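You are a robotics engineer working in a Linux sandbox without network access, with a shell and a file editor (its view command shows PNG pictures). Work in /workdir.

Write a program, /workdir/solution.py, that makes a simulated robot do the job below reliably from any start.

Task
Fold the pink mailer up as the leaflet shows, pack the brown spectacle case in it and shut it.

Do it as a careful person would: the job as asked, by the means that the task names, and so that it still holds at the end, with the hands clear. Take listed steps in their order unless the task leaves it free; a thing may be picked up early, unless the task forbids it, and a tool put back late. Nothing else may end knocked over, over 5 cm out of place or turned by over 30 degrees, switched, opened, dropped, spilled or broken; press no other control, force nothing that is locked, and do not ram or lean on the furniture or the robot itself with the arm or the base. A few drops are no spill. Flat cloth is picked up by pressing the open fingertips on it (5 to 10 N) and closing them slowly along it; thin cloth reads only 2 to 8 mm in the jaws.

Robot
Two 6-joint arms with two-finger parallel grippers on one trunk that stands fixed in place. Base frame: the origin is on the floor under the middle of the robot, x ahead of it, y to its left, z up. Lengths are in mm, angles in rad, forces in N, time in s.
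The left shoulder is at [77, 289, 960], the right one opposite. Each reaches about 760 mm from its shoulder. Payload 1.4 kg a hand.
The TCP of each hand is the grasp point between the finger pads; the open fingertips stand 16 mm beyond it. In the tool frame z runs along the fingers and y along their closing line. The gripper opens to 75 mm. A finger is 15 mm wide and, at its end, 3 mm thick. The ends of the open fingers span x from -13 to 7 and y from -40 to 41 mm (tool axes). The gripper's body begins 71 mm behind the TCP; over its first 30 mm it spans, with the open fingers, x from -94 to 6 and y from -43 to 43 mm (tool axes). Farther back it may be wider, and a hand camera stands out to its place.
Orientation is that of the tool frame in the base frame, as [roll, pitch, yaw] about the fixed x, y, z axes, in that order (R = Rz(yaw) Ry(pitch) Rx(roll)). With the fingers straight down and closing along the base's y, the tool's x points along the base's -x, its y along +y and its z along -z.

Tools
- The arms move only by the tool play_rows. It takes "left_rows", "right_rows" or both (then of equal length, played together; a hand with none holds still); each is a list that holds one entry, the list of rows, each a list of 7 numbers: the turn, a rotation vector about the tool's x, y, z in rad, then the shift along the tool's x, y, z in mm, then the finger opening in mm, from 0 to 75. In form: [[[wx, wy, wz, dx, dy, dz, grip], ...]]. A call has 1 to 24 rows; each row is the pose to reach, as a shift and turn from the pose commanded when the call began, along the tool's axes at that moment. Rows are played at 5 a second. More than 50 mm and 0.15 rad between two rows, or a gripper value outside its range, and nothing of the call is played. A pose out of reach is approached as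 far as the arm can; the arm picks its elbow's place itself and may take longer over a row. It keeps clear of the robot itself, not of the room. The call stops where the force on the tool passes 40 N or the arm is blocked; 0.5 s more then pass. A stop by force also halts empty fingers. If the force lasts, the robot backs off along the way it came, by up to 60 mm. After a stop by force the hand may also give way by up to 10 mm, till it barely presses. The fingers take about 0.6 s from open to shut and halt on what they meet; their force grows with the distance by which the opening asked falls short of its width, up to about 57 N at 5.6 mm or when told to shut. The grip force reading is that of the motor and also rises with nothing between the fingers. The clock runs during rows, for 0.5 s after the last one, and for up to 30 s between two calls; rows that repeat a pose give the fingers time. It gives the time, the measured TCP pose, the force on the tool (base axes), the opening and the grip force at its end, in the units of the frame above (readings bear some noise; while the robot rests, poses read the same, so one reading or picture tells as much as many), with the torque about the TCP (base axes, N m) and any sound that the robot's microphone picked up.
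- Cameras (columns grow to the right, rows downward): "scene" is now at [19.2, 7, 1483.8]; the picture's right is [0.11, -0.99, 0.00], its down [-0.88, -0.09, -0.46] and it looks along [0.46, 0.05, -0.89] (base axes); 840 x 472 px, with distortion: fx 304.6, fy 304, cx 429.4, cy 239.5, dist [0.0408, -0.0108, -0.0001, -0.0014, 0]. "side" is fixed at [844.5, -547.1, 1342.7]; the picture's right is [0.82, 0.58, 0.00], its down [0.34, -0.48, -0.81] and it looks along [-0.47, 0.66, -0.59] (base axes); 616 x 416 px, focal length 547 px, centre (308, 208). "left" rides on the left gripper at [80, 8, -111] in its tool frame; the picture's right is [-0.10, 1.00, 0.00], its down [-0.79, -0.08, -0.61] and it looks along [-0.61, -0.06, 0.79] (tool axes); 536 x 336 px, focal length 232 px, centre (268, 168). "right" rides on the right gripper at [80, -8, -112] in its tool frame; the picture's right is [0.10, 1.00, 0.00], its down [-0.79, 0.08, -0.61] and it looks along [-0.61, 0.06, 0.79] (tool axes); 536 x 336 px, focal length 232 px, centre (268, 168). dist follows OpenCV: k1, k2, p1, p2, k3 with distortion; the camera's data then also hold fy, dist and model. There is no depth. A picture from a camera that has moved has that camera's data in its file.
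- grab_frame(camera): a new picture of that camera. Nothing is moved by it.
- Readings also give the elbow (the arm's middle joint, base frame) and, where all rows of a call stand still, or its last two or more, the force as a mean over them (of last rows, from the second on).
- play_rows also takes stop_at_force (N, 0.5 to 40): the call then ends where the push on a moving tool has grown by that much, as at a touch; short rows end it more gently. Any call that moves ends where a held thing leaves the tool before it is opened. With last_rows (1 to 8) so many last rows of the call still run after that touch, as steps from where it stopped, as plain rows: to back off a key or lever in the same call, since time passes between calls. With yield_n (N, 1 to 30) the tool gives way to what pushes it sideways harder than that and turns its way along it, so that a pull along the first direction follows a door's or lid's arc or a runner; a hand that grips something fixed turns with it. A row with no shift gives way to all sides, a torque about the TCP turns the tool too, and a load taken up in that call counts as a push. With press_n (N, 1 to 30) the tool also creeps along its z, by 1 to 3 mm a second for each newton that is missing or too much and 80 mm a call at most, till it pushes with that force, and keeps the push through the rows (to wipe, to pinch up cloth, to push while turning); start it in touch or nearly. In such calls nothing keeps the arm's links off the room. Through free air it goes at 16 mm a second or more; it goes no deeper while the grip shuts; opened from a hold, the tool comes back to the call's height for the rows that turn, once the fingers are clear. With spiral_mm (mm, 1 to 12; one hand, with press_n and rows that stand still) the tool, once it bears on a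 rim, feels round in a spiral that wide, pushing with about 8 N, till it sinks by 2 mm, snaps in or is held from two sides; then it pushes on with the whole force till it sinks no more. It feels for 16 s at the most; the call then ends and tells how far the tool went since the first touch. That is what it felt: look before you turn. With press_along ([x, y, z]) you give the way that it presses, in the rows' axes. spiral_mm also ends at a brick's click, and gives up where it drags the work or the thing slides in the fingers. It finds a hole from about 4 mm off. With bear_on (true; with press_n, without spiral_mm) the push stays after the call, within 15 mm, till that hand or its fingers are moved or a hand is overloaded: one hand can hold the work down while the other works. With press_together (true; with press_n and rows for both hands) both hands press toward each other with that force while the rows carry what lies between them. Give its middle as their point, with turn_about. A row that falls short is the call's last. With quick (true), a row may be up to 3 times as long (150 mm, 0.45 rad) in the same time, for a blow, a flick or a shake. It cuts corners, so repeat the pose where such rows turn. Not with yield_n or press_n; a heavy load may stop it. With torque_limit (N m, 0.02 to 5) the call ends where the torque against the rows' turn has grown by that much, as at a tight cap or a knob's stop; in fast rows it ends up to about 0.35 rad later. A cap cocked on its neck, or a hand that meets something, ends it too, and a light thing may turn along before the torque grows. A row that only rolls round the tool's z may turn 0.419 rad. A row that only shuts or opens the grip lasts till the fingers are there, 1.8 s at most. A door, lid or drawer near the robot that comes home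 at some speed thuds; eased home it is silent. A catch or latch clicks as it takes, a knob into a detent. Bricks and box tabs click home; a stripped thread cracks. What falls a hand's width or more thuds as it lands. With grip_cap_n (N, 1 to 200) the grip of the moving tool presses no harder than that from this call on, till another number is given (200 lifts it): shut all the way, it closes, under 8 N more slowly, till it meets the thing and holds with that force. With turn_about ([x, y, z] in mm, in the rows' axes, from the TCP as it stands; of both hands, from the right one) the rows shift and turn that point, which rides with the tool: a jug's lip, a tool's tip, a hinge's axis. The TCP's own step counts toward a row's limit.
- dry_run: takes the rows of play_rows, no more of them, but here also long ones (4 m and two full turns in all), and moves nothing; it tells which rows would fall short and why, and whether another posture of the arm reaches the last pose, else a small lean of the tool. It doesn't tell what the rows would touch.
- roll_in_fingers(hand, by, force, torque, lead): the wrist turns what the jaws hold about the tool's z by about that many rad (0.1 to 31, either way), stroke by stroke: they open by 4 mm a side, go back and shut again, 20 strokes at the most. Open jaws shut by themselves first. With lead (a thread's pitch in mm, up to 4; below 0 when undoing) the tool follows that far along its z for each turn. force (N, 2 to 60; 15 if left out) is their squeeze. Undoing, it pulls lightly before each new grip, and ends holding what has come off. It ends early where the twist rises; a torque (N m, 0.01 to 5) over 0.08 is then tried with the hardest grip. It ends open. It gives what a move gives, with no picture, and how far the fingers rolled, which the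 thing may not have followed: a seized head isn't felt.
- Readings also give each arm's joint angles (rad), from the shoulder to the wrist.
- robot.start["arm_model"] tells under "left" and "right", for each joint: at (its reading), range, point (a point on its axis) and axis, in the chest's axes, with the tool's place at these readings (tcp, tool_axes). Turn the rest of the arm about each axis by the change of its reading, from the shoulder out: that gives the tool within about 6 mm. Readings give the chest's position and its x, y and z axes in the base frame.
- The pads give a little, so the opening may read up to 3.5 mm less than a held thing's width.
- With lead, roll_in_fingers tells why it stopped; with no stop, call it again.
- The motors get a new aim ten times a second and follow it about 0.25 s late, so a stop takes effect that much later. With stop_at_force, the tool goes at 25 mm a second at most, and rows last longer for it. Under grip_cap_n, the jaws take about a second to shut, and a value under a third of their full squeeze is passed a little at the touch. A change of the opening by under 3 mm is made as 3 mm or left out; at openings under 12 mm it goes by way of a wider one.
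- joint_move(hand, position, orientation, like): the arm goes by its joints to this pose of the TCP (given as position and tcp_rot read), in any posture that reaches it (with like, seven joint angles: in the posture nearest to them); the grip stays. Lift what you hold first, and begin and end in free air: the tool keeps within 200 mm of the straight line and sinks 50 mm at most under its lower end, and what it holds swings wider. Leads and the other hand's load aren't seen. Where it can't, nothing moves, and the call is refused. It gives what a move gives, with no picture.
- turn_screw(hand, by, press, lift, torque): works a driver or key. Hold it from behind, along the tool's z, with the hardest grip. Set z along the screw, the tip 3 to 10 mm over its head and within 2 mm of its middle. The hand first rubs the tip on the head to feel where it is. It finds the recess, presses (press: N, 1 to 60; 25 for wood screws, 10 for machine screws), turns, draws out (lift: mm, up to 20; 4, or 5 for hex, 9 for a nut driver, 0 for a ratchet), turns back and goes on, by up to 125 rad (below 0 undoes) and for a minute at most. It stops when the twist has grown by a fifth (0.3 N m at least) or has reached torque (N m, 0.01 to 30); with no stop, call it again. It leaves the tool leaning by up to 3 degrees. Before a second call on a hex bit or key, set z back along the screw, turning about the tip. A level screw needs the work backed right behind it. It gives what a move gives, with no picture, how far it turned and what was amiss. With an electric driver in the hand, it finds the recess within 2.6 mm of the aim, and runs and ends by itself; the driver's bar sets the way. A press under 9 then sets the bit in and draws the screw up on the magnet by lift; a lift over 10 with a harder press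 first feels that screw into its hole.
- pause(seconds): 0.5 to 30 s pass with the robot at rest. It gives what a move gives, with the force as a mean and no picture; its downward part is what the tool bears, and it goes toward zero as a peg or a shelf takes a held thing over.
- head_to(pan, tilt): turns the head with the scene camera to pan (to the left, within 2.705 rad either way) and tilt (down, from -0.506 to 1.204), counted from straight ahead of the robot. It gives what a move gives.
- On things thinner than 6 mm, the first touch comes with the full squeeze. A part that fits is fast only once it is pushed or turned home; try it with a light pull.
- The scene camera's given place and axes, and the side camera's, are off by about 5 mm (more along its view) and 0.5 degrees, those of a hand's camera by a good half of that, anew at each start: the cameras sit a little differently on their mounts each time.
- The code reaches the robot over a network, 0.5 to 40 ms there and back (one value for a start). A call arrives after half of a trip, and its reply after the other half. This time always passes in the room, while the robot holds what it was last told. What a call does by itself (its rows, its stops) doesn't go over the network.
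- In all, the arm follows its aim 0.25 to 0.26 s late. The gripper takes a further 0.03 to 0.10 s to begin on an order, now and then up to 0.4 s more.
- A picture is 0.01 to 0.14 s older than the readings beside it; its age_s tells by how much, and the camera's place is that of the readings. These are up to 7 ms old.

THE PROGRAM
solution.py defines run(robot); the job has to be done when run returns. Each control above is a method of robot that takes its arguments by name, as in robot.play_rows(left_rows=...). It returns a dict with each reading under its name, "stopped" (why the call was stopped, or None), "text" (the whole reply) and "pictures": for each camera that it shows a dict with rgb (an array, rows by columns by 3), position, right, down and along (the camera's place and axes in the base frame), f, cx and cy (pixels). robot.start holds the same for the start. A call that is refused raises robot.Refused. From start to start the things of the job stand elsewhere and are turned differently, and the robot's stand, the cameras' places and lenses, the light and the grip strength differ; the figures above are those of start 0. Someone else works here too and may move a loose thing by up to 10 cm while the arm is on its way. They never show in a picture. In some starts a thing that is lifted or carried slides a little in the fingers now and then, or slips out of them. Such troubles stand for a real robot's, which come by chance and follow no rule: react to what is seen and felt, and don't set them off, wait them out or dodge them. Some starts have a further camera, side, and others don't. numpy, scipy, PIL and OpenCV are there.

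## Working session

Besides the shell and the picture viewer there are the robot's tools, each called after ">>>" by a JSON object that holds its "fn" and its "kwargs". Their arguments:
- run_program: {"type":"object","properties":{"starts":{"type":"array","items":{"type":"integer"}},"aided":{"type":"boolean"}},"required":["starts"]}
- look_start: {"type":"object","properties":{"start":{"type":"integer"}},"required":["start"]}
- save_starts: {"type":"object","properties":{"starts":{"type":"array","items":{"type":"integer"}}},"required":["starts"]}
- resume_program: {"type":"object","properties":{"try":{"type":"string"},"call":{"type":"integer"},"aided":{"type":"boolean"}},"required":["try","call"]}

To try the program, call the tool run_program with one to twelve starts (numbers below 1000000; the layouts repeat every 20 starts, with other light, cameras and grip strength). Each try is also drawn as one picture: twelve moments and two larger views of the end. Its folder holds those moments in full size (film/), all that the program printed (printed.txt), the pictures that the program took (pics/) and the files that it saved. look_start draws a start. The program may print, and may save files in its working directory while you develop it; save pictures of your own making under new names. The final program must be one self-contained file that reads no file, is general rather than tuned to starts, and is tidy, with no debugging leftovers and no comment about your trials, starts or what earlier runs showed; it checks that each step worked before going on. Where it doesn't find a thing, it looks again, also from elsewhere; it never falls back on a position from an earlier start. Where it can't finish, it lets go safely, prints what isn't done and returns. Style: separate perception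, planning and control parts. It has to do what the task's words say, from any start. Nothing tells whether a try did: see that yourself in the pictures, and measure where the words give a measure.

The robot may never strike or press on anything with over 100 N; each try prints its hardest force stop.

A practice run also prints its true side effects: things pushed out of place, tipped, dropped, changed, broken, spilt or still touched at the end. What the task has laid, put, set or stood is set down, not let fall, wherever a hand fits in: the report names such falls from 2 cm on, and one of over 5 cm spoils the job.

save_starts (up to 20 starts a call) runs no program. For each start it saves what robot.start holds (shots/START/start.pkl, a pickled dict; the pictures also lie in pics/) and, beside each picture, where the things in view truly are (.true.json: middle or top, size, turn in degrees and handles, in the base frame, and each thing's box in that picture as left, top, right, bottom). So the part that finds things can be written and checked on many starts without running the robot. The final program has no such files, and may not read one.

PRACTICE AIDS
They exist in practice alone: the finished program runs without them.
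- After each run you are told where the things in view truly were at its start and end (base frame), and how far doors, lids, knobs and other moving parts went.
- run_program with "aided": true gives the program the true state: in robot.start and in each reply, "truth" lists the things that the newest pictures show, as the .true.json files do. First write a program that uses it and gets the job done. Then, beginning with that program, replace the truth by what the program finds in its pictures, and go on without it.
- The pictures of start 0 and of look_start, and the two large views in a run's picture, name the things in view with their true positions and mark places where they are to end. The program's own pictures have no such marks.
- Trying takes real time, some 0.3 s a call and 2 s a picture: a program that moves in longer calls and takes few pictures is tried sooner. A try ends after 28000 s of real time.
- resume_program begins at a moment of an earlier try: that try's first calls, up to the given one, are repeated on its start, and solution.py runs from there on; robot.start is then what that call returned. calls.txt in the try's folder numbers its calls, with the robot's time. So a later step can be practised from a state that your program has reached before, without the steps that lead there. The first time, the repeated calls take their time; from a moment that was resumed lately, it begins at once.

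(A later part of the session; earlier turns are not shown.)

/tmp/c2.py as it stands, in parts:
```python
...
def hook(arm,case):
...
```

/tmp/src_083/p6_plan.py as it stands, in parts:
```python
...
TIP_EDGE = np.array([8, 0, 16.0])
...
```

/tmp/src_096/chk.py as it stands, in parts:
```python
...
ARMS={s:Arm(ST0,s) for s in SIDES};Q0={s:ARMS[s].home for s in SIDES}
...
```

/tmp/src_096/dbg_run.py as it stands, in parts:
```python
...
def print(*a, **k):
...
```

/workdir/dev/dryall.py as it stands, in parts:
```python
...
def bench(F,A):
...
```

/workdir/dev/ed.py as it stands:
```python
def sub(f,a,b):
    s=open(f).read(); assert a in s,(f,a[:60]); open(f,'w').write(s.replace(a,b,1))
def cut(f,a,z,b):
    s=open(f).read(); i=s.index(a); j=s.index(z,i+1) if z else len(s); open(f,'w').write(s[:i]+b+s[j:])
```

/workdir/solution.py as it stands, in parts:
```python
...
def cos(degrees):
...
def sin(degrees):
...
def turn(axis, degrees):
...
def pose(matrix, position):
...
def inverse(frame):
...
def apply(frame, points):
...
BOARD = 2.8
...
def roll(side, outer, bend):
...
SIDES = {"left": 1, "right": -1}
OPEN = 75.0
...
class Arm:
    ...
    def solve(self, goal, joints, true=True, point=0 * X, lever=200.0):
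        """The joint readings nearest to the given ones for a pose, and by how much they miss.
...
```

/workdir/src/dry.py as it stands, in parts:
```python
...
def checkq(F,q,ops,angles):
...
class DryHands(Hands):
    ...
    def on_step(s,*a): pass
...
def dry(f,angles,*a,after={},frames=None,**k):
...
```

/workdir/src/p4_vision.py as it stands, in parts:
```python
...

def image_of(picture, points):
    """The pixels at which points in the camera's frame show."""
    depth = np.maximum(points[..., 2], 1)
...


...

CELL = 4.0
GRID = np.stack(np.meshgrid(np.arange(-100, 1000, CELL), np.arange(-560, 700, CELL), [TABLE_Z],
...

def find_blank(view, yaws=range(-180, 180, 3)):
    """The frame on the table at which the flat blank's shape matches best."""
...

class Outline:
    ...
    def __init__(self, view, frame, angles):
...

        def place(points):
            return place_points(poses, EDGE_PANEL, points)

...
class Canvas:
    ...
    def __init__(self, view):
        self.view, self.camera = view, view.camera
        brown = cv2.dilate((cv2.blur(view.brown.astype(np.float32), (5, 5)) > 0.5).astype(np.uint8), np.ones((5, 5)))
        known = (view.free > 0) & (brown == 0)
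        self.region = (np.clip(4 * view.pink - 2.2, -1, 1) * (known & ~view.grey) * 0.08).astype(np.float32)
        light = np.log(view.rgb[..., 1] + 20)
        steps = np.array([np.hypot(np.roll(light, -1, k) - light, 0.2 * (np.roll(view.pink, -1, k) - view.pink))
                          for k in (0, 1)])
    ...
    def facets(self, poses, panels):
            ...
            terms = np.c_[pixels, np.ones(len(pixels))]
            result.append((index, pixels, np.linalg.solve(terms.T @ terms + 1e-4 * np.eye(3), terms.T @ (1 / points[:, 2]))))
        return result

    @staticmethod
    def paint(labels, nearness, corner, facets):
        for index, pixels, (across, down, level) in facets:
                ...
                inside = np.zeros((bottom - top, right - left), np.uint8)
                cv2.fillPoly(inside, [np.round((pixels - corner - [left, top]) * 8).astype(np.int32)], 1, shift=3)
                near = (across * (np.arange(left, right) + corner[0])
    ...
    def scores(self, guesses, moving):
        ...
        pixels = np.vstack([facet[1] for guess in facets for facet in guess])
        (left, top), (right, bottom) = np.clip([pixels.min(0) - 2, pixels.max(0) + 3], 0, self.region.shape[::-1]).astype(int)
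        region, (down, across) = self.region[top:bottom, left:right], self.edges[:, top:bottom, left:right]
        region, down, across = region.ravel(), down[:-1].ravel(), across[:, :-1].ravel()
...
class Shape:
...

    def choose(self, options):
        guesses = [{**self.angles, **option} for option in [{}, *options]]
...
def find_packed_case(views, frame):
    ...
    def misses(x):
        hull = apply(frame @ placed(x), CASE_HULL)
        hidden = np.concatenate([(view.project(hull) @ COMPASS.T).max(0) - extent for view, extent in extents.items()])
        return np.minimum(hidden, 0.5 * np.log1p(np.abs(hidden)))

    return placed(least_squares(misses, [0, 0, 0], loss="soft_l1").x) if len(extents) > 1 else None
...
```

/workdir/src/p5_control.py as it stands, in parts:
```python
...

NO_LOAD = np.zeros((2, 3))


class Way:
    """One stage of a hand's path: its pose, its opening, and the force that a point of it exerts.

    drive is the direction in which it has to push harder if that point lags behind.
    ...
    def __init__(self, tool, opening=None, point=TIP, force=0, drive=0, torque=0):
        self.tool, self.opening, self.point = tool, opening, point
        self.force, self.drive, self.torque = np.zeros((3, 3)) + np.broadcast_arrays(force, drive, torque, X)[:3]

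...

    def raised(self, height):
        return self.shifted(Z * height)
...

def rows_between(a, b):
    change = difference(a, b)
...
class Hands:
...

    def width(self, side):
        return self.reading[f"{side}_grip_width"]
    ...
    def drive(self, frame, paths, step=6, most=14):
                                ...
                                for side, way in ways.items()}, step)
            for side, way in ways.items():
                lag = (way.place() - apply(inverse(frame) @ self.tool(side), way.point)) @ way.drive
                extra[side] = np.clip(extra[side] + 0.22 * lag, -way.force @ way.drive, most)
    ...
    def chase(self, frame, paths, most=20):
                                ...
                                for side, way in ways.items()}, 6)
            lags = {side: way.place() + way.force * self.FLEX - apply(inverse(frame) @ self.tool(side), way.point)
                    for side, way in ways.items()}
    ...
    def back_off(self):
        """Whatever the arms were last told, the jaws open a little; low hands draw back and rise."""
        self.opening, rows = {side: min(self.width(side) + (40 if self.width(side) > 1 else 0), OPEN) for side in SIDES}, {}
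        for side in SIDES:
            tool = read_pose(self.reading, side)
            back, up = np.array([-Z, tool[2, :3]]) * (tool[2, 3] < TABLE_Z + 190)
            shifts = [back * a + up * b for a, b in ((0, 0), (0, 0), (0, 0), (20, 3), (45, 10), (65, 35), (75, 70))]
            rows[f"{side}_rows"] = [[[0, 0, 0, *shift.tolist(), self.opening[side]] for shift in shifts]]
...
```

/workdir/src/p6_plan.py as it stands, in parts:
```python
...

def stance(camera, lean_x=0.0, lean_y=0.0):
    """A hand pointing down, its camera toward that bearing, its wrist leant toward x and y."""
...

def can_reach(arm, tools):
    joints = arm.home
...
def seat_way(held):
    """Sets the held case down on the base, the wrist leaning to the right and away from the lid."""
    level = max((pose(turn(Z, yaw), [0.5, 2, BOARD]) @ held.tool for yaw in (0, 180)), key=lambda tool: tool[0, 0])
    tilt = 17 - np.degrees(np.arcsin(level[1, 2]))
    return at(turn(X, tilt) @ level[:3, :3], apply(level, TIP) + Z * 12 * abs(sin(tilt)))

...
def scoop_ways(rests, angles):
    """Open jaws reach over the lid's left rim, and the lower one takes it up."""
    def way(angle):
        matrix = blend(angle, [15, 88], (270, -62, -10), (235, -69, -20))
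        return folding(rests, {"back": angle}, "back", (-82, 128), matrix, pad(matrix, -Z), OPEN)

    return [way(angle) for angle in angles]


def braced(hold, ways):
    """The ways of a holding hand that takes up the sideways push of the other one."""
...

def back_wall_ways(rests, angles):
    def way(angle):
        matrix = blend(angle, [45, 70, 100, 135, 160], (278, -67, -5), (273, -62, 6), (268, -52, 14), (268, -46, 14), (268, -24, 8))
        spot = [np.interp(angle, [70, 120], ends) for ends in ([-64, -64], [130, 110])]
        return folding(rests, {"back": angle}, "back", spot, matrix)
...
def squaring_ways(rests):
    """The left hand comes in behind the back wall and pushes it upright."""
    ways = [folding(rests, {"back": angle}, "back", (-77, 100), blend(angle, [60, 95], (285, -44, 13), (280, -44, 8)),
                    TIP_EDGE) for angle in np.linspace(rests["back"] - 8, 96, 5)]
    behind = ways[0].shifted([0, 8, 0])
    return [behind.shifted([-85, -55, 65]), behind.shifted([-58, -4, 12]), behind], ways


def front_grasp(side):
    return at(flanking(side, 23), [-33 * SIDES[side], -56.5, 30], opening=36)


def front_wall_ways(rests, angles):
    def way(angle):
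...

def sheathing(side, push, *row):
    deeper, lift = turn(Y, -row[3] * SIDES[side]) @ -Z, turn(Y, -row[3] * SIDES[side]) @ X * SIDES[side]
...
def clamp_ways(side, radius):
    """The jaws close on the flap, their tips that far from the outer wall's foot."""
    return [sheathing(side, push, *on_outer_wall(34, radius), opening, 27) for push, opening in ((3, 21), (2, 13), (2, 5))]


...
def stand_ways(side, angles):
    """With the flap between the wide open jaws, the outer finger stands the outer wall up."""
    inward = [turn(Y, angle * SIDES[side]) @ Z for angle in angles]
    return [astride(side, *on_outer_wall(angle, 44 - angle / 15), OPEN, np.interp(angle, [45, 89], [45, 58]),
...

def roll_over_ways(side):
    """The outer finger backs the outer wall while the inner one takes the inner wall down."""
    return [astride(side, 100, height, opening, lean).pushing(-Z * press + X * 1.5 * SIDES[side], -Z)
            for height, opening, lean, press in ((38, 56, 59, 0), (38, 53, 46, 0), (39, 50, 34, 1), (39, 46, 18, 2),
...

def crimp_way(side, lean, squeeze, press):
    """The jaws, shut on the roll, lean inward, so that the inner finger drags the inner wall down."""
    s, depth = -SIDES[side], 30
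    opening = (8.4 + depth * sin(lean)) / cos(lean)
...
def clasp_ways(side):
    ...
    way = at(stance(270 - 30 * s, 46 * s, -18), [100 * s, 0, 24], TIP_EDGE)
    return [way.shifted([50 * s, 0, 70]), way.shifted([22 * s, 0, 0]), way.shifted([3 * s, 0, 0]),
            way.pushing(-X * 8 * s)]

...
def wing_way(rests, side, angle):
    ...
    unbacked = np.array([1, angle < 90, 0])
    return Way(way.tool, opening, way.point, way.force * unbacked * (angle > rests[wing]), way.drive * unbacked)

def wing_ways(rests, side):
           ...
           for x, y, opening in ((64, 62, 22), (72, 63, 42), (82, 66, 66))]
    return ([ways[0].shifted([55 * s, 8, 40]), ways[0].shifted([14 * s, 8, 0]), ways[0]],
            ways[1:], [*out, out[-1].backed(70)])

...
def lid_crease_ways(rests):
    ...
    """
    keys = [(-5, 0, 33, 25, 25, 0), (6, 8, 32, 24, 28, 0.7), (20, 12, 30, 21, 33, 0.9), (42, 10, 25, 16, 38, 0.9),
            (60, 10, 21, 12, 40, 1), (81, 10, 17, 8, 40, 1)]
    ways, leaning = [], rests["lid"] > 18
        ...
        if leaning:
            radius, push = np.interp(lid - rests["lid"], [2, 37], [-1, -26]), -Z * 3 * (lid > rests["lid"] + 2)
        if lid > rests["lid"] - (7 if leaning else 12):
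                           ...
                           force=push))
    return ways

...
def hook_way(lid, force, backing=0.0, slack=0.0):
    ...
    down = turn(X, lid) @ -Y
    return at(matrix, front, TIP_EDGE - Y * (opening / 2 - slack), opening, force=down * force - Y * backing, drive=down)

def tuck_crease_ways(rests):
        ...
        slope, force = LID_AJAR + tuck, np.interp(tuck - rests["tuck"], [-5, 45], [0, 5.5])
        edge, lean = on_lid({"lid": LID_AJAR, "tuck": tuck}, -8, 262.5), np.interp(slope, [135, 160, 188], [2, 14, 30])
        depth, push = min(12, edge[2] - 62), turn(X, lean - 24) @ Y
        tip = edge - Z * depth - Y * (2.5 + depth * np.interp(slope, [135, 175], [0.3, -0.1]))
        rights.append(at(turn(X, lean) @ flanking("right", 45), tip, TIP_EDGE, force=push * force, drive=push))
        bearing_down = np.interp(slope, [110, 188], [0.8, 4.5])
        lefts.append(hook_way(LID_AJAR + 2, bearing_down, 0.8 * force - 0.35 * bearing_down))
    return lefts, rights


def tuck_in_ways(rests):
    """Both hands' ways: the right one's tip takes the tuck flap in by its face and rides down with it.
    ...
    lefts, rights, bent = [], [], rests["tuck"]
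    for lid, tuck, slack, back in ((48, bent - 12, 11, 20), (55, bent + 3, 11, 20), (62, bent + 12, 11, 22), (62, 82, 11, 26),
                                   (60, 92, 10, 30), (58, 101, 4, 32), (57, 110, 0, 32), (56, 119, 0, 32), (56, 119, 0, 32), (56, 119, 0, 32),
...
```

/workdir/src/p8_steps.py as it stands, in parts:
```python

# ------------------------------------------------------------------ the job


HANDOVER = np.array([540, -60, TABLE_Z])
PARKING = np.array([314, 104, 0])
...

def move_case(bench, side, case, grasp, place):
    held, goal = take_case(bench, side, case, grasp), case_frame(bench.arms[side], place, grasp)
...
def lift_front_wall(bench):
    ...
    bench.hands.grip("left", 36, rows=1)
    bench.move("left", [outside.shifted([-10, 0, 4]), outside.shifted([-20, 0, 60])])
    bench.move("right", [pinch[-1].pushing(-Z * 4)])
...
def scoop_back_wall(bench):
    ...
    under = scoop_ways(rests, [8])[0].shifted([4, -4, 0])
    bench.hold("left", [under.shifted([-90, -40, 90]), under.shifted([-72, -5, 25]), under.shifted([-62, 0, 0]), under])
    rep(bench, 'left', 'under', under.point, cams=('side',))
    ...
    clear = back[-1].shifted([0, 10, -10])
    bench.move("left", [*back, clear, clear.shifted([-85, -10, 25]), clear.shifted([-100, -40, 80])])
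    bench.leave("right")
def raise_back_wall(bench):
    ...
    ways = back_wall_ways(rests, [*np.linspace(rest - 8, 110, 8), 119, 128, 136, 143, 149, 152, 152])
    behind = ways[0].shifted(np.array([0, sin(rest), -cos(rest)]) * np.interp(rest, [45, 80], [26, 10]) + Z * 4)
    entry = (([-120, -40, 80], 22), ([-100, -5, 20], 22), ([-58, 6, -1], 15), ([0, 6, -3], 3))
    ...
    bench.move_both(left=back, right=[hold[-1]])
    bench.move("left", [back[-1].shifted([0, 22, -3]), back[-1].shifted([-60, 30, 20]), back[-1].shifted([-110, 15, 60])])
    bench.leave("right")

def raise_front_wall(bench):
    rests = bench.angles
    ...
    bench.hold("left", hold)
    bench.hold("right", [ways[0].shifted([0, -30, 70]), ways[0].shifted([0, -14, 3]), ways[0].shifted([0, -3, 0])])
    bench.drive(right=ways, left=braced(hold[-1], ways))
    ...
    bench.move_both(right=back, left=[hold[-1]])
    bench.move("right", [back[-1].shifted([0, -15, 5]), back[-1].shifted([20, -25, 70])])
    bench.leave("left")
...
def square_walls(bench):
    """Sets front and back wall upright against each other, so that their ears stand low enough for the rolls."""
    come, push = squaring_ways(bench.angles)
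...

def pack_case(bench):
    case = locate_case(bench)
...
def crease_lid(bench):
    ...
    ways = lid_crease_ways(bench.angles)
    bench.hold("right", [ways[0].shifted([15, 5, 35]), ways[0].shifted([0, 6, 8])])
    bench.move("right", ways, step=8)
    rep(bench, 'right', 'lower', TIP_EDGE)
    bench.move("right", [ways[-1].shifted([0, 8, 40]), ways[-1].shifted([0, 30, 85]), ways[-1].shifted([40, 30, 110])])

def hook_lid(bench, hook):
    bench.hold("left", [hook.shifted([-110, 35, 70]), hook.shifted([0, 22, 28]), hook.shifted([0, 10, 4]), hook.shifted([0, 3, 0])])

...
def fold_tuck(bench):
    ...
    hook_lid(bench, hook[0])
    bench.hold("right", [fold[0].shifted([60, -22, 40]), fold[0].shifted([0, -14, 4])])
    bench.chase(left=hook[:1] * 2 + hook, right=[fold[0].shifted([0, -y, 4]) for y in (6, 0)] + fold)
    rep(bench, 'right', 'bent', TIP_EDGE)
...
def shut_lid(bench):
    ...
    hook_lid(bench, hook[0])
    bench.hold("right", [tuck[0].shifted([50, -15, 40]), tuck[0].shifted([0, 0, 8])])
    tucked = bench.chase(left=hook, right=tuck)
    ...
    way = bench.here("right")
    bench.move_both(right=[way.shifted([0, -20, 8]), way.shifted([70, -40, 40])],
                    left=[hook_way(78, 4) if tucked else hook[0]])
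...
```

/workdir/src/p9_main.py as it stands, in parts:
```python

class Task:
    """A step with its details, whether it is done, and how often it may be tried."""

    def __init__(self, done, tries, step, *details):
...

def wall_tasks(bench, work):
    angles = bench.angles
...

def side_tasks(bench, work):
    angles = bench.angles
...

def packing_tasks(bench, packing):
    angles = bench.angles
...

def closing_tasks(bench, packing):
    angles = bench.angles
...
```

```bash
cd /workdir/src; mkdir -p ../dev/bak138; cp p*.py dbg*.py ../dev/bak138/; cat > /tmp/e.py <<'E'
exec(open('/workdir/dev/ed.py').read())
import os
V,C,P,J,S,M='p4_vision.py','p5_control.py','p6_plan.py','p7_job.py','p8_steps.py','p9_main.py'
def doc(f,head,text,indent=4):
    s=open(f).read(); i=s.index(head); j=s.index(':\n',i)+2; assert not s[j:].lstrip().startswith('"""'),head
    open(f,'w').write(s[:j]+' '*indent+'"""'+text+'"""\n'+s[j:])
# perception
sub(V,'''        brown = cv2.dilate((cv2.blur(view.brown.astype(np.float32), (5, 5)) > 0.5).astype(np.uint8), np.ones((5, 5)))
        known = (view.free > 0) & (brown == 0)
''','''        brown = cv2.blur(view.brown.astype(np.float32), (5, 5)) > 0.5
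        known = (view.free > 0) & (cv2.dilate(brown.astype(np.uint8), np.ones((5, 5))) == 0)
''')
cut(V,'        steps = np.array([np.hypot(np.roll','        usual =','''        steps = [np.hypot(np.roll(light, -1, k) - light, 0.2 * (np.roll(view.pink, -1, k) - view.pink))
                 for k in (0, 1)]
''')
cut(V,'            result.append((index, pixels, np.linalg.solve','        return result','''            nearness = np.linalg.solve(terms.T @ terms + 1e-4 * np.eye(3), terms.T @ (1 / points[:, 2]))
            result.append((index, pixels, nearness))
''')
cut(V,'                cv2.fillPoly(inside, [np.round','                near =','''                outline = np.round((pixels - corner - [left, top]) * 8).astype(np.int32)
                cv2.fillPoly(inside, [outline], 1, shift=3)
''')
sub(V,'pixels.max(0) + 3], 0, self.region','pixels.max(0) + 3],\n'+' '*47+'0, self.region')
cut(V,'        hidden = np.concatenate','        return np.minimum(hidden','''        hidden = np.concatenate([(view.project(hull) @ COMPASS.T).max(0) - extent
                                 for view, extent in extents.items()])
''')
s=open(V).read(); i=s.index('CELL = 4.0'); j=s.index('def find_blank'); grid=s[i:j]; s=s[:i]+s[j:]
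open(V,'w').write(s.replace('\ndef image_of',grid+'def image_of',1))
doc(V,'def paint(','Draws the facets into labels where they are nearer than what is drawn there.',8)
doc(V,'def choose(self','Takes the best of the options, or keeps the angles as they are.',8)
# control
cut(C,'        self.force, self.drive, self.torque =','\n    def place','''        self.force, self.drive, self.torque = (np.zeros(3) + each for each in (force, drive, torque))
''')
sub(C,'    def raised(self','''    def offsets(self, *shifts):
        return [self.shifted(shift) for shift in shifts]

    def raised(self''')
sub(C,'''    def width(self, side):''','''    def lag(self, side, frame, way):
        """How far a hand still is from a way."""
        return way.place() - apply(inverse(frame) @ self.tool(side), way.point)

    def width(self, side):''')
sub(C,'(way.place() - apply(inverse(frame) @ self.tool(side), way.point)) @ way.drive','self.lag(side, frame, way) @ way.drive')
cut(C,'            lags = {side','            for side, way in ways.items():\n                lag = lags','''            lags = {side: self.lag(side, frame, way) + way.force * self.FLEX for side, way in ways.items()}
''')
cut(C,'        self.opening, rows = {side','            tool = read_pose','''        rows, draws = {}, [(0, 0)] * 3 + [(20, 3), (45, 10), (65, 35), (75, 70)]
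        for side in SIDES:
            self.opening[side] = min(self.width(side) + (40 if self.width(side) > 1 else 0), OPEN)
''')
sub(C,'for a, b in ((0, 0), (0, 0), (0, 0), (20, 3), (45, 10), (65, 35), (75, 70))]','for a, b in draws]')
sub(C,'''re.search(r"row (\\d+): ([^;]*); short by ([\\d.]+) mm and ([\\d.]+) rad", self.reading["text"])''','SHORTFALL.search(self.reading["text"])')
sub(C,'\n\nNO_LOAD = np.zeros((2, 3))\n','''\nNO_LOAD = np.zeros((2, 3))
SHORTFALL = re.compile(r"row (\\d+): ([^;]*); short by ([\\d.]+) mm and ([\\d.]+) rad")
''')
s=open(C).read(); i=s.index('class Way:'); j=s.index('def rows_between'); way=s[i:j]; open(C,'w').write(s[:i]+s[j:])
sub(P,'def stance(',way+'def stance(')
# planning
cut(P,'    level = max((pose','    tilt = 17','''    level = max((pose(turn(Z, yaw), [0.5, 2, BOARD]) @ held.tool for yaw in (0, 180)),
                key=lambda tool: tool[0, 0])
''')
sub(P,'[45, 70, 100, 135, 160], (278','[45, 70, 100, 135, 160],\n                       (278')
cut(P,'    ways = [folding(rests, {"back": angle}, "back", (-77','\n\ndef front_grasp','''    ways = [folding(rests, {"back": angle}, "back", (-77, 100),
                    blend(angle, [60, 95], (285, -44, 13), (280, -44, 8)), TIP_EDGE)
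            for angle in np.linspace(rests["back"] - 8, 96, 5)]
    return ways[0].offsets([-85, -47, 65], [-58, 4, 12], [0, 8, 0]), ways
''')
sub(P,'opening, 27) for push','opening, 27)\n            for push')
cut(P,'    inward = [turn(Y','\n\ndef roll_over_ways','''    def way(angle):
        inward = turn(Y, angle * SIDES[side]) @ Z
        lean, tilt = np.interp(angle, [45, 89], [45, 58]), np.interp(angle, [30, 75], [18, 30])
        touch = astride(side, *on_outer_wall(angle, 44 - angle / 15), OPEN, lean, tilt)
        return touch.pushing(np.interp(angle, [35, 65], [1.5, 3.5]) * inward, inward)

    return [way(angle) for angle in angles]
''')
cut(P,'    return [astride(side, 100, height','\n\ndef crimp_way','''    keys = ((38, 56, 59, 0), (38, 53, 46, 0), (39, 50, 34, 1), (39, 46, 18, 2),
            (35, 42, 7, 3), (29, 36, 2, 3), (24, 30, 0, 3), (21, 23, 0, 2))
    return [astride(side, 100, height, opening, lean).pushing(-Z * press + X * 1.5 * SIDES[side], -Z)
            for height, opening, lean, press in keys]
''')
sub(P,'    return Way(way.tool, opening, way.point, way.force * unbacked * (angle > rests[wing]), way.drive * unbacked)','''    force = way.force * unbacked * (angle > rests[wing])
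    return Way(way.tool, opening, way.point, force, way.drive * unbacked)''')
sub(P,'''    return ([ways[0].shifted([55 * s, 8, 40]), ways[0].shifted([14 * s, 8, 0]), ways[0]],
            ways[1:], [*out, out[-1].backed(70)])''','''    come = [*ways[0].offsets([55 * s, 8, 40], [14 * s, 8, 0]), ways[0]]
    return come, ways[1:], [*out, out[-1].backed(70)]''')
sub(P,'''[way.shifted([50 * s, 0, 70]), way.shifted([22 * s, 0, 0]), way.shifted([3 * s, 0, 0]),
            way.pushing''','[*way.offsets([50 * s, 0, 70], [22 * s, 0, 0], [3 * s, 0, 0]), way.pushing')
sub(P,'0.9), (42, 10, 25, 16, 38, 0.9),\n            (60','0.9),\n            (42, 10, 25, 16, 38, 0.9), (60')
cut(P,'            radius, push = np.interp(lid','    return ways','''            radius = np.interp(lid - rests["lid"], [2, 37], [-1, -26])
            push = -Z * 3 * (lid > rests["lid"] + 2)
        if lid > rests["lid"] - (7 if leaning else 12):
            matrix = turn(X, back) @ flanking("right", lean)
            ways.append(at(matrix, on_lid(folds, 10, 217.5 + radius), TIP_EDGE, force=push))
''')
sub(P,'opening, force=down * force - Y','opening,\n              force=down * force - Y')
sub(P,'''edge, lean = on_lid({"lid": LID_AJAR, "tuck": tuck}, -8, 262.5), np''','''edge = on_lid({"lid": LID_AJAR, "tuck": tuck}, -8, 262.5)
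        lean = np''')
sub(P,'''rights.append(at(turn(X, lean) @ flanking("right", 45), tip''','''matrix = turn(X, lean) @ flanking("right", 45)
        rights.append(at(matrix, tip''')
cut(P,'    for lid, tuck, slack, back in ((48','    return lefts, rights\n\n\ndef packing','''    keys = [(48, bent - 12, 11, 20), (55, bent + 3, 11, 20), (62, bent + 12, 11, 22), (62, 82, 11, 26),
            (60, 92, 10, 30), (58, 101, 4, 32), (57, 110, 0, 32), *[(56, 119, 0, 32)] * 3,
            (62, 119, 0, 32), (67, 119, 0, 34), (71, 117, 0, 36), (73, 112, 0, 38), (73, 102, 0, 40)]
    for lid, tuck, slack, back in keys:
        way = folding({**rests, "back": 90}, {"lid": lid, "tuck": tuck}, "tuck", (-8, 248),
                      turn(X, back) @ flanking("right", 35), TIP_EDGE - Y * 2.5)
        rights.append(way if tuck > bent else way.eased())
        backing = max(way.force[1] - 1.5, 0)
        lefts.append(hook_way(59, 0, backing, slack) if slack else hook_way(lid + 2, 1.5, backing))
''')
doc(P,'def can_reach(','Whether an arm gets to the poses one after another, with its elbow still bent.')
doc(P,'def back_wall_ways(','The left hand pushes the back wall over from behind.')
doc(P,'def front_wall_ways(','The right hand takes the front wall over by its top edge.')
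doc(P,'def sheathing(','Jaws astride a side flap that push farther onto it, and lift it a little.')
# steps
sub(S,'- the job\n\n\n','- the steps\n\n')
sub(S,'[under.shifted([-90, -40, 90]), under.shifted([-72, -5, 25]), under.shifted([-62, 0, 0]), under]','[*under.offsets([-90, -40, 90], [-72, -5, 25], [-62, 0, 0]), under]')
sub(S,'clear.shifted([-85, -10, 25]), clear.shifted([-100, -40, 80])]','*clear.offsets([-85, -10, 25], [-100, -40, 80])]')
sub(S,'[outside.shifted([-10, 0, 4]), outside.shifted([-20, 0, 60])]','outside.offsets([-10, 0, 4], [-20, 0, 60])')
sub(S,'''    behind = ways[0].shifted(np.array([0, sin(rest), -cos(rest)]) * np.interp(rest, [45, 80], [26, 10]) + Z * 4)''','''    gap = np.interp(rest, [45, 80], [26, 10])
    behind = ways[0].shifted([0, gap * sin(rest), 4 - gap * cos(rest)])''')
sub(S,'[back[-1].shifted([0, 22, -3]), back[-1].shifted([-60, 30, 20]), back[-1].shifted([-110, 15, 60])]','back[-1].offsets([0, 22, -3], [-60, 30, 20], [-110, 15, 60])')
sub(S,'[ways[0].shifted([0, -30, 70]), ways[0].shifted([0, -14, 3]), ways[0].shifted([0, -3, 0])]','ways[0].offsets([0, -30, 70], [0, -14, 3], [0, -3, 0])')
sub(S,'[back[-1].shifted([0, -15, 5]), back[-1].shifted([20, -25, 70])]','back[-1].offsets([0, -15, 5], [20, -25, 70])')
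sub(S,'Sets front and back wall upright against each other, so that their ears stand low enough for the rolls.','Sets front and back wall upright, so that their ears stand low enough for the rolls.')
sub(S,'[ways[0].shifted([15, 5, 35]), ways[0].shifted([0, 6, 8])]','ways[0].offsets([15, 5, 35], [0, 6, 8])')
sub(S,'[ways[-1].shifted([0, 8, 40]), ways[-1].shifted([0, 30, 85]), ways[-1].shifted([40, 30, 110])]','ways[-1].offsets([0, 8, 40], [0, 30, 85], [40, 30, 110])')
sub(S,'[hook.shifted([-110, 35, 70]), hook.shifted([0, 22, 28]), hook.shifted([0, 10, 4]), hook.shifted([0, 3, 0])]','hook.offsets([-110, 35, 70], [0, 22, 28], [0, 10, 4], [0, 3, 0])')
sub(S,'[fold[0].shifted([60, -22, 40]), fold[0].shifted([0, -14, 4])]','fold[0].offsets([60, -22, 40], [0, -14, 4])')
sub(S,'[fold[0].shifted([0, -y, 4]) for y in (6, 0)]','fold[0].offsets([0, -6, 4], [0, 0, 4])')
sub(S,'[tuck[0].shifted([50, -15, 40]), tuck[0].shifted([0, 0, 8])]','tuck[0].offsets([50, -15, 40], [0, 0, 8])')
sub(S,'[way.shifted([0, -20, 8]), way.shifted([70, -40, 40])]','way.offsets([0, -20, 8], [70, -40, 40])')
doc(S,'def move_case(','Carries the case low over the table and sets it down at a place.')
doc(S,'def raise_front_wall(','Folds the front wall far over, so that it springs back to about upright.')
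doc(S,'def pack_case(','Lifts the case over the side wall and sets it down in the tray.')
sub(M,'\n\nclass Task','\n# ------------------------------------------------------------------ the order of work\n\n\nclass Task')
doc(M,'def wall_tasks(','The front and the back wall go up.')
doc(M,'def side_tasks(','The ears go in, and the side walls are rolled over them.')
doc(M,'def packing_tasks(',"The case goes in, and the lid's flaps are folded.")
doc(M,'def closing_tasks(','The lid comes down with its flaps inside.')
os.rename(C,'p6_control.py'); os.rename(P,'p5_plan.py')
E
python3 /tmp/e.py && ./mkclean; cd ..; awk 'length>110 {print FNR": "$0}' solution.py; grep -n "^# ---" solution.py; cat dev/dryall.py | head -30; cat src/dry.py | head -30
```

```text
2491 lines
2383:         self.name = " ".join([*step.__name__.split("_"), *(word for word in details if isinstance(word, str))])
2414:         yield Task(lift_of(angles, side) > 65 and f"{side} wall creased" in bench.felt, 4, crease_side_wall, side)
18:# ------------------------------------------------------------------ maths
95:# ------------------------------------------------------------------ the mailer
260:# ------------------------------------------------------------------ the arms' model
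371:# ------------------------------------------------------------------ perception
909:# ------------------------------------------------------------------ planning
1539:# ------------------------------------------------------------------ control
1760:# ------------------------------------------------------------------ hands and eyes together
1943:# ------------------------------------------------------------------ the steps
2375:# ------------------------------------------------------------------ the order of work
exec(open('/workdir/src/dry.py').read())
import json
rng=np.random.default_rng(int(sys.argv[2]) if len(sys.argv)>2 else 0)
class Fast(DryHands):
    def play(s,paths,**o):
        for side,p in paths.items():
            q=np.array([s.goal[side]]+[x[0] for x in p]);s.jump=max(s.jump,np.abs(np.diff(q,axis=0)).max());s.goal[side],s.load[side],s.opening[side]=p[-1]
SEEN={};_r=Arm.reach;REL=[0]
def reach(a,goal,point,q):
    q0=q;q=a.solve(goal,q,point=point)[0];lim=np.flatnonzero((q<=a.limits[0]+1e-3)|(q>=a.limits[1]-1e-3))
    if 'v' in sys.argv[1] and (len(lim) or (abs(q-q0).max()>.35 and q0 is not a.home)):
        fr=[f for f in traceback.extract_stack() if 'p8' in f.filename][-1];SEEN[(fr.name,fr.lineno,a.side,tuple(lim.tolist()))]=(q.round(1),(apply(goal,point)[2]-740).round())
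    q=_r(a,goal,point,q0);REL[0]=max(REL[0],np.linalg.norm(difference(goal,a.true_pose(q))[:3]));return q
Arm.reach=reach
def bench(F,A):
    b=Dry(F,{**dict.fromkeys(NAMES[1:],0),**A});b.hands.__class__=Fast;b.hands.jump=0;b.felt=set();b.hands.reading=dict(b.hands.reading,text='');b.case=pose(turn(Z,4),[11,6,BOARD])
    for a in b.arms.values(): a.errors[:6]=rng.normal(size=6)*[.7,.7,.7,1.8,1.8,3]
    return b
if 'c' in sys.argv[1]:
  for n in range(20):
    T=json.load(open(f'/workdir/shots/{n}/pics/000_scene.true.json'));T=T if isinstance(T,list) else T['things'];t=[x for x in T if 'spectacle' in x['name']][0];out=f'{n} {t["centre"][:2]} {t["yaw"]}'
    for k in range(3):
        b=bench(on_table(425,-20,-70),{});case=on_table(*t['centre'][:2],t['yaw']);place=apply(on_table(425,88 if n in(1,5,6,9) else -20,-70),PARKING);out+=' | '
        for _ in range(4):
            for side,goal in (('right',place),('right',HANDOVER),('left',HANDOVER)):
                g=case_grasp(b.arms[side],case,goal)
                if g: case=case_frame(b.arms[side],goal,g);out+=side[0]+('P' if goal is place else 'H')+f'{np.degrees(np.arccos(-g.tool[2,2])):.0f}/{abs(g.place()[0]):.0f} ';break
            else:
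                for side in ('right','left'):
                    h=case_hook(b.arms[side],case)
exec(open('/workdir/src/chk.py').read())
import inspect
def checkq(F,q,ops,angles):
    out={};geo={};pts=place_points(panel_poses(angles),PL,PP)
    for s in q:
        arm=ARMS[s];ch=arm.chain(q[s]);op=ops[s];T=ch[0]
        out[s[0]+'lim']=np.degrees(min((q[s]-arm.limits[0]).min(),(arm.limits[1]-q[s]).min(),2.95-q[s][2],q[s][2]-.35))
        P=apply(T,np.vstack([p for p,_ in parts(s,op)]));C,R=spheres(ch);geo[s]=(P,C,R,op,T)
        beam=lambda p:np.linalg.norm(np.maximum(np.c_[p[:,0]-185,p[:,2]-845],0),axis=1)+np.minimum(np.maximum(p[:,0]-185,p[:,2]-845),0)
        out[s[0]+'beam']=min(beam(P).min(),(beam(C)-R).min())
        leaf=lambda p:np.maximum((545+max(F[1,3]+20,0)*1.05+.5*(p[:,2]-740)-p@INWARD)*.9,p[:,2]-1060)
        out[s[0]+'leaf']=min(leaf(P).min(),(leaf(C)-R).min())
        loc=apply(inverse(T),P);out[s[0]+'tab']=min(P[loc[:,2]<-10,2].min(),(C[:,2]-R).min())-740
        d=np.minimum(sdist(s,op,inverse(F)@T,pts),(np.linalg.norm(apply(F,pts)[:,None]-C,axis=2)-R).min(1))-1.4
        for i,n in enumerate(NAMES):
            if abs(pts[PL==i,2]).max()>4: out[s[0]+':'+SHORT[n]]=d[PL==i].min()
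    a,b=geo['left'],geo['right']
    out['arms']=min(sdist('left',a[3],a[4],b[0]).min(),sdist('right',b[3],b[4],a[0]).min(),(sdist('left',a[3],a[4],b[1])-b[2]).min(),(sdist('right',b[3],b[4],a[1])-a[2]).min(),(np.linalg.norm(a[1][:,None]-b[1],axis=2)-a[2][:,None]-b[2]).min())
    return out
class DryHands(Hands):
    def joints(s,side): return s.goal[side] if hasattr(s,'goal') else s.arms[side].home
    def width(s,side): return s.opening[side] or getattr(s,'fakew',50)
    def on_step(s,*a): pass
    def play(s,paths,**o):
        fr=[f for f in inspect.stack(0) if 'p8_' in f.filename or 'p9_' in f.filename];key=(fr[0].function,fr[0].lineno) if fr else ('?',0)
        if key!=s.key: s.flush();s.key=key
        n=max(map(len,paths.values()))
        for k in range(n):
            for side,p in paths.items(): s.goal[side],s.load[side],s.opening[side]=p[max((k+1)*len(p)//n-1,0)]
            s.n+=1
```

```bash
cd /workdir/src; cat > /tmp/e.py <<'E'
exec(open('/workdir/dev/ed.py').read())
M='p9_main.py'
sub(M,'''        self.name = " ".join([*step.__name__.split("_"), *(word for word in details if isinstance(word, str))])''','''        words = [word for word in details if isinstance(word, str)]
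        self.name = " ".join(step.__name__.split("_") + words)''')
sub(M,'''        yield Task(lift_of(angles, side) > 65 and f"{side} wall creased" in bench.felt, 4,''','''        creased = lift_of(angles, side) > 65 and f"{side} wall creased" in bench.felt
        yield Task(creased, 4,''')
sub('dry.py','    def on_step(s,*a): pass\n','    def on_step(s,*a): pass\n    def dwell(s,*a): pass\n')
E
python3 /tmp/e.py; sed -n '31,200p' dry.py | cut -c1-220; sed -n '30,200p' ../dev/dryall.py | cut -c1-330; head -8 chk.py | cut -c1-200
```

```text
            s.n+=1
            if k%2 and k<n-1: continue
            A={**s.b.angles,**(fr[0].frame.f_locals.get('rests',{}) if fr else {})}
            for kk,v in checkq(s.b.frame,s.goal,s.opening,A).items():
                if kk[0] in [x[0] for x in paths] or kk=='arms':
                    if kk not in s.worst or v<s.worst[kk][0]: s.worst[kk]=(v,s.n)
    def flush(s):
        t=' '.join(f'{k}={v:.0f}@{n}' for k,(v,n) in s.worst.items() if v<(8 if ':' in k else 12 if 'tab' in k or 'lim' in k else 20))
        if t: print(f'  {s.key[0]}:{s.key[1]} n{s.n}',t)
        s.worst={};s.n=0
class Dry(Bench):
    def __init__(b,F,angles):
        b.hands=h=DryHands(type('R',(),dict(start=ST0)));h.b=b;h.key=None;h.worst={};h.n=0;b.arms=h.arms;b.frame=F;b.angles=dict(angles);b.watching=set(SIDES);b.entries={}
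        t=apply(F,[0,20,20])
        for s in SIDES: h.goal[s]=b.lookout(s)
    def look(b,*a,**k):
        b.angles.update(getattr(b,'after',{}));b.withdraw();b.hands.flush()
def rep(*a,**k): pass
def dry(f,angles,*a,after={},frames=None,**k):
    for F in frames or [on_table(410,-20,-74),on_table(428,90,-68)]:
        print(f'== {f.__name__} {a} ({F[0,3]:.0f},{F[1,3]:.0f},{heading(F):.0f})');b=Dry(F,{**dict.fromkeys(NAMES[1:],0),**angles});b.after=after
        try: f(b,*a,**k)
        except Trouble as e: print('TROUBLE',e,b.hands.key)
        b.hands.flush()
def zs(b): pass
                    h=case_hook(b.arms[side],case)
                    if h: case=case@pose(np.eye(3),unit(h.tool[:3,0]*[1,1,0])*95);out+='hook ';break
                else: out+='NONE';break
            if g and goal is place: break
    print(out)
if 's' in sys.argv[1]:
    L={'left inner':21,'right inner':21};W={**L,'front':88,'back':76,'left front ear':-39,'right front ear':-39};E={**W,'back':66,'front':80,**{e:83 for e in EAR_STANCES}};R={**E,'back':80,**roll('right',90,179)};T={**R,**roll('left',90,179),'front':90,'back':90};Wg={**T,'left wing':42,'right wing':42};D={**T,'left wing':94,'rig
    ears=lambda s:[f'{s} back ear',f'{s} front ear']
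    for f,A,*a in [(lift_side_flap,{},'left'),(lift_side_flap,{},'right'),(lift_front_wall,L),(scoop_back_wall,{**L,'front':22}),(raise_back_wall,{**L,'front':22,'back':43}),(raise_front_wall,{**L,'front':22,'back':78}),(fold_ears,W,'left',ears('left')),(fold_ears,W,'right',ears('right')),(shift_tray,E,None),(crease_side_wall,E,
        out=''
        if len(sys.argv)>3 and not re.search(sys.argv[3],f.__name__): continue
        for k in range(10):
            pk=A.get('left outer')==90 and f not in (centre_case,carry_tray);c=np.array([[(425,-20,-70),(425,88+k//5*45,-70)],[(398,0,-87),(418,80,-82)]][pk][k%2])+rng.uniform(-1,1,3)*[18,18,8];b=bench(on_table(*c),A);REL[0]=0
            try: f(b,*([on_table(398,0,-87)] if a==[None] else a));out+=f' {REL[0]:.0f}'+(f'(j{b.hands.jump:.1f})' if b.hands.jump>.35 else '')
            except Trouble as e: out+=f' X{c.round().astype(int).tolist()}L{[t.lineno for t in traceback.extract_tb(e.__traceback__) if "p8" in t.filename][-1]}'
        print(f.__name__,*a[:1],out,flush=True)
for k,v in SEEN.items(): print(k,v)
exec(open('/workdir/src/lib.py').read())
from scipy.spatial import ConvexHull
ST0=pickle.load(open('/workdir/shots/0/start.pkl','rb'))
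def box_(x,y,z): return np.array([(a,b,c) for a in x for b in y for c in z],float)
def dense(V,step=14):
    H=ConvexHull(V);P=[V]
    for a,b in {tuple(sorted((s[i],s[(i+1)%3]))) for s in H.simplices for i in range(3)}:
        n=int(np.linalg.norm(V[a]-V[b])/step)
```

```bash
cd /workdir; cat src/lib.py; cat > /tmp/t.py <<'E'
exec(open('/workdir/src/dry.py').read())
import io,contextlib
L={'left inner':21,'right inner':21}
for fr,e in ((88,-36),(82,-22)):
  W={**L,'front':fr,'back':76,'left front ear':e,'right front ear':e,'left back ear':-7,'right back ear':-7}
  for s in SIDES: dry(fold_ears,W,s,[f'{s} back ear',f'{s} front ear'],frames=[on_table(422,-20,-70),on_table(408,88,-70)])
E
OMP_NUM_THREADS=1 python3 /tmp/t.py | grep -o '==.*\|[lr]beam=[-0-9@]*\|arms=[-0-9@]*' | tr '\n' ' ' | sed 's/==/\n/g'
```

```text
import json, glob, os, sys
for _f in sorted(glob.glob('/workdir/src/p[1-9]_*.py')) + ['/workdir/src/dbg.py']: exec(compile(open(_f).read(), _f, 'exec'))

 fold_ears ('left', ['left back ear', 'left front ear']) (422,-20,-70) lbeam=9@17 lbeam=7@9 
 fold_ears ('left', ['left back ear', 'left front ear']) (408,88,-70) lbeam=3@17 lbeam=0@9 
 fold_ears ('right', ['right back ear', 'right front ear']) (422,-20,-70) 
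 fold_ears ('right', ['right back ear', 'right front ear']) (408,88,-70) 
 fold_ears ('left', ['left back ear', 'left front ear']) (422,-20,-70) lbeam=-0@17 lbeam=1@1 
 fold_ears ('left', ['left back ear', 'left front ear']) (408,88,-70) lbeam=-4@17 lbeam=-4@1 
 fold_ears ('right', ['right back ear', 'right front ear']) (422,-20,-70) 
 fold_ears ('right', ['right back ear', 'right front ear']) (408,88,-70) 
```

```bash
cd /workdir; cat > /tmp/t.py <<'E'
exec(open('/workdir/src/dry.py').read())
ear='left front ear'; R=holding(*EAR_HOLDS['right'])[-1]; res=[]
for st in [(318,-30,-6)]+list(product((318,330,342,354),(-30,-20,-10),(-14,-6,2,10))):
    worst={}; off=0
    for fr,e in ((88,-37),(80,-20)):
      A={**dict.fromkeys(NAMES[1:],0),'left inner':28,'right inner':21,'front':fr,'back':70,ear:e,'right front ear':e,'left back ear':80}
      for F in (on_table(422,-20,-70),on_table(408,88,-70)):
        qr=ARMS['right'].reach(F@R.tool,R.point,ARMS['right'].home)
        for a in np.linspace(e-25,140,10)[:3]:
            w=ear_way(A,ear,a,blend(a,[-45,20],st,EAR_STANCES[ear][0]))
            q=ARMS['left'].solve(F@w.tool,ARMS['left'].home)[0]
            for k,v in checkq(F,{'left':q,'right':qr},{'left':0,'right':0},{**A,ear:max(a,e)}).items():
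                if k=='l:LFE' and a>e-20: continue
                if k[0]=='l' or k=='arms': worst[k]=min(worst.get(k,999),v)
            if fr==88 and a<e-20: tip=apply(w.tool,TIP).round()
    res.append((min(worst['lbeam'],worst['arms'],worst['llim']*2),st,tip,{k:round(v) for k,v in worst.items() if v<(60 if ':' not in k else 25)}))
print(res[0][1:]); res.sort(key=lambda r:-r[0])
for r in res[:10]: print(r[1:])
E
OMP_NUM_THREADS=1 python3 /tmp/t.py
```

```text
((318, -30, -6), array([ -45., -132.,   11.]), {'llim': 0, 'lbeam': -7, 'ltab': 20, 'l:front': 16, 'l:LI': -2, 'l:LFE': -6})
((318, -20, 10), array([ -46., -131.,   11.]), {'llim': 4, 'lbeam': 15, 'ltab': 21, 'l:front': 0, 'l:LI': 0, 'l:LFE': -9, 'l:LBE': 23, 'arms': 54})
((318, -10, 10), array([ -56., -126.,   11.]), {'llim': 4, 'lbeam': 20, 'ltab': 24, 'l:front': 0, 'l:LI': 4, 'l:LFE': -8, 'l:LBE': 22, 'arms': 48})
((318, -30, 10), array([ -40., -135.,   11.]), {'llim': 3, 'lbeam': 9, 'ltab': 14, 'l:front': -4, 'l:LI': -5, 'l:LFE': -10})
((318, -10, -6), array([ -83., -112.,   12.]), {'llim': 1, 'lbeam': 3, 'ltab': 26, 'l:front': 22, 'l:LI': 7, 'l:LFE': -3})
((318, -10, 2), array([ -74., -117.,   12.]), {'llim': 1, 'lbeam': 14, 'ltab': 25, 'l:front': 13, 'l:LI': 5, 'l:LFE': -6})
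((318, -20, -6), array([ -71., -118.,   12.]), {'llim': 1, 'lbeam': 2, 'ltab': 23, 'l:front': 22, 'l:LI': 2, 'l:LFE': -5})
((318, -20, 2), array([ -53., -128.,   11.]), {'llim': 1, 'lbeam': 10, 'ltab': 22, 'l:front': 10, 'l:LI': 2, 'l:LFE': -6})
((318, -30, 2), array([ -44., -133.,   11.]), {'llim': 0, 'lbeam': 3, 'ltab': 17, 'l:front': 8, 'l:LI': -3, 'l:LFE': -8})
((330, -30, 2), array([ -43., -133.,   11.]), {'llim': 0, 'lbeam': 2, 'ltab': 16, 'l:front': 7, 'l:LI': -3, 'l:LFE': -12})
((330, -30, 10), array([ -42., -134.,   11.]), {'llim': 0, 'lbeam': 8, 'ltab': 14, 'l:front': -1, 'l:LI': -4, 'l:LFE': -11})
```

```bash
cd /workdir; sed -i 's/np.linspace(e-25,140,10)\[:3\]/np.linspace(max(e-25,min(e-8,-32)),140,10)[:4]/; s/list(product.*)):$/list(product((310,318,326),(-30,-20,-12),(-6,2,8))):/; s/if k==.l:LFE. and a>e-20/if k=="l:LFE" and a>e-7/; s/fr==88 and a<e-20/fr==88 and a<e-7/; s/,worst\[.llim.\]\*2//' /tmp/t.py; OMP_NUM_THREADS=1 python3 /tmp/t.py
```

```text
((318, -30, -6), array([ -88., -125.,   12.]), {'llim': 3, 'lbeam': -2, 'ltab': 20, 'l:front': 24, 'l:LI': -3, 'l:LFE': -6})
((326, -12, 2), array([ -94., -119.,   12.]), {'llim': 0, 'lbeam': 19, 'ltab': 23, 'l:front': 24, 'l:LI': 0, 'l:LFE': -7})
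((326, -12, 8), array([ -79., -134.,   11.]), {'llim': 0, 'lbeam': 18, 'ltab': 23, 'l:front': 17, 'l:LI': 0, 'l:LFE': -7})
((318, -12, 2), array([ -90., -122.,   12.]), {'llim': 5, 'lbeam': 13, 'ltab': 23, 'l:front': 24, 'l:LI': 0, 'l:LFE': -5})
((326, -30, 8), array([ -65., -147.,   11.]), {'llim': 0, 'lbeam': 12, 'ltab': 15, 'l:front': 13, 'l:LI': -3, 'l:LFE': -10})
((326, -12, -6), array([-102., -111.,   12.]), {'llim': 0, 'lbeam': 11, 'ltab': 23, 'l:front': 25, 'l:LI': 0, 'l:LFE': -7})
((318, -12, 8), array([ -80., -133.,   11.]), {'llim': 4, 'lbeam': 11, 'ltab': 23, 'l:front': 17, 'l:LI': 0, 'l:LFE': -6})
((326, -20, 2), array([ -87., -125.,   12.]), {'llim': 0, 'lbeam': 10, 'ltab': 22, 'l:front': 24, 'l:LI': -1, 'l:LFE': -8})
((326, -20, 8), array([ -68., -145.,   11.]), {'llim': 0, 'lbeam': 9, 'ltab': 21, 'l:front': 11, 'l:LI': -2, 'l:LFE': -8})
((310, -12, 8), array([ -82., -131.,   11.]), {'llim': 9, 'lbeam': 9, 'ltab': 23, 'l:front': 17, 'l:LI': 0, 'l:LFE': -9})
((326, -20, -6), array([ -97., -116.,   12.]), {'llim': 0, 'lbeam': 9, 'ltab': 23, 'l:front': 24, 'l:LI': -1, 'l:LFE': -7})
```

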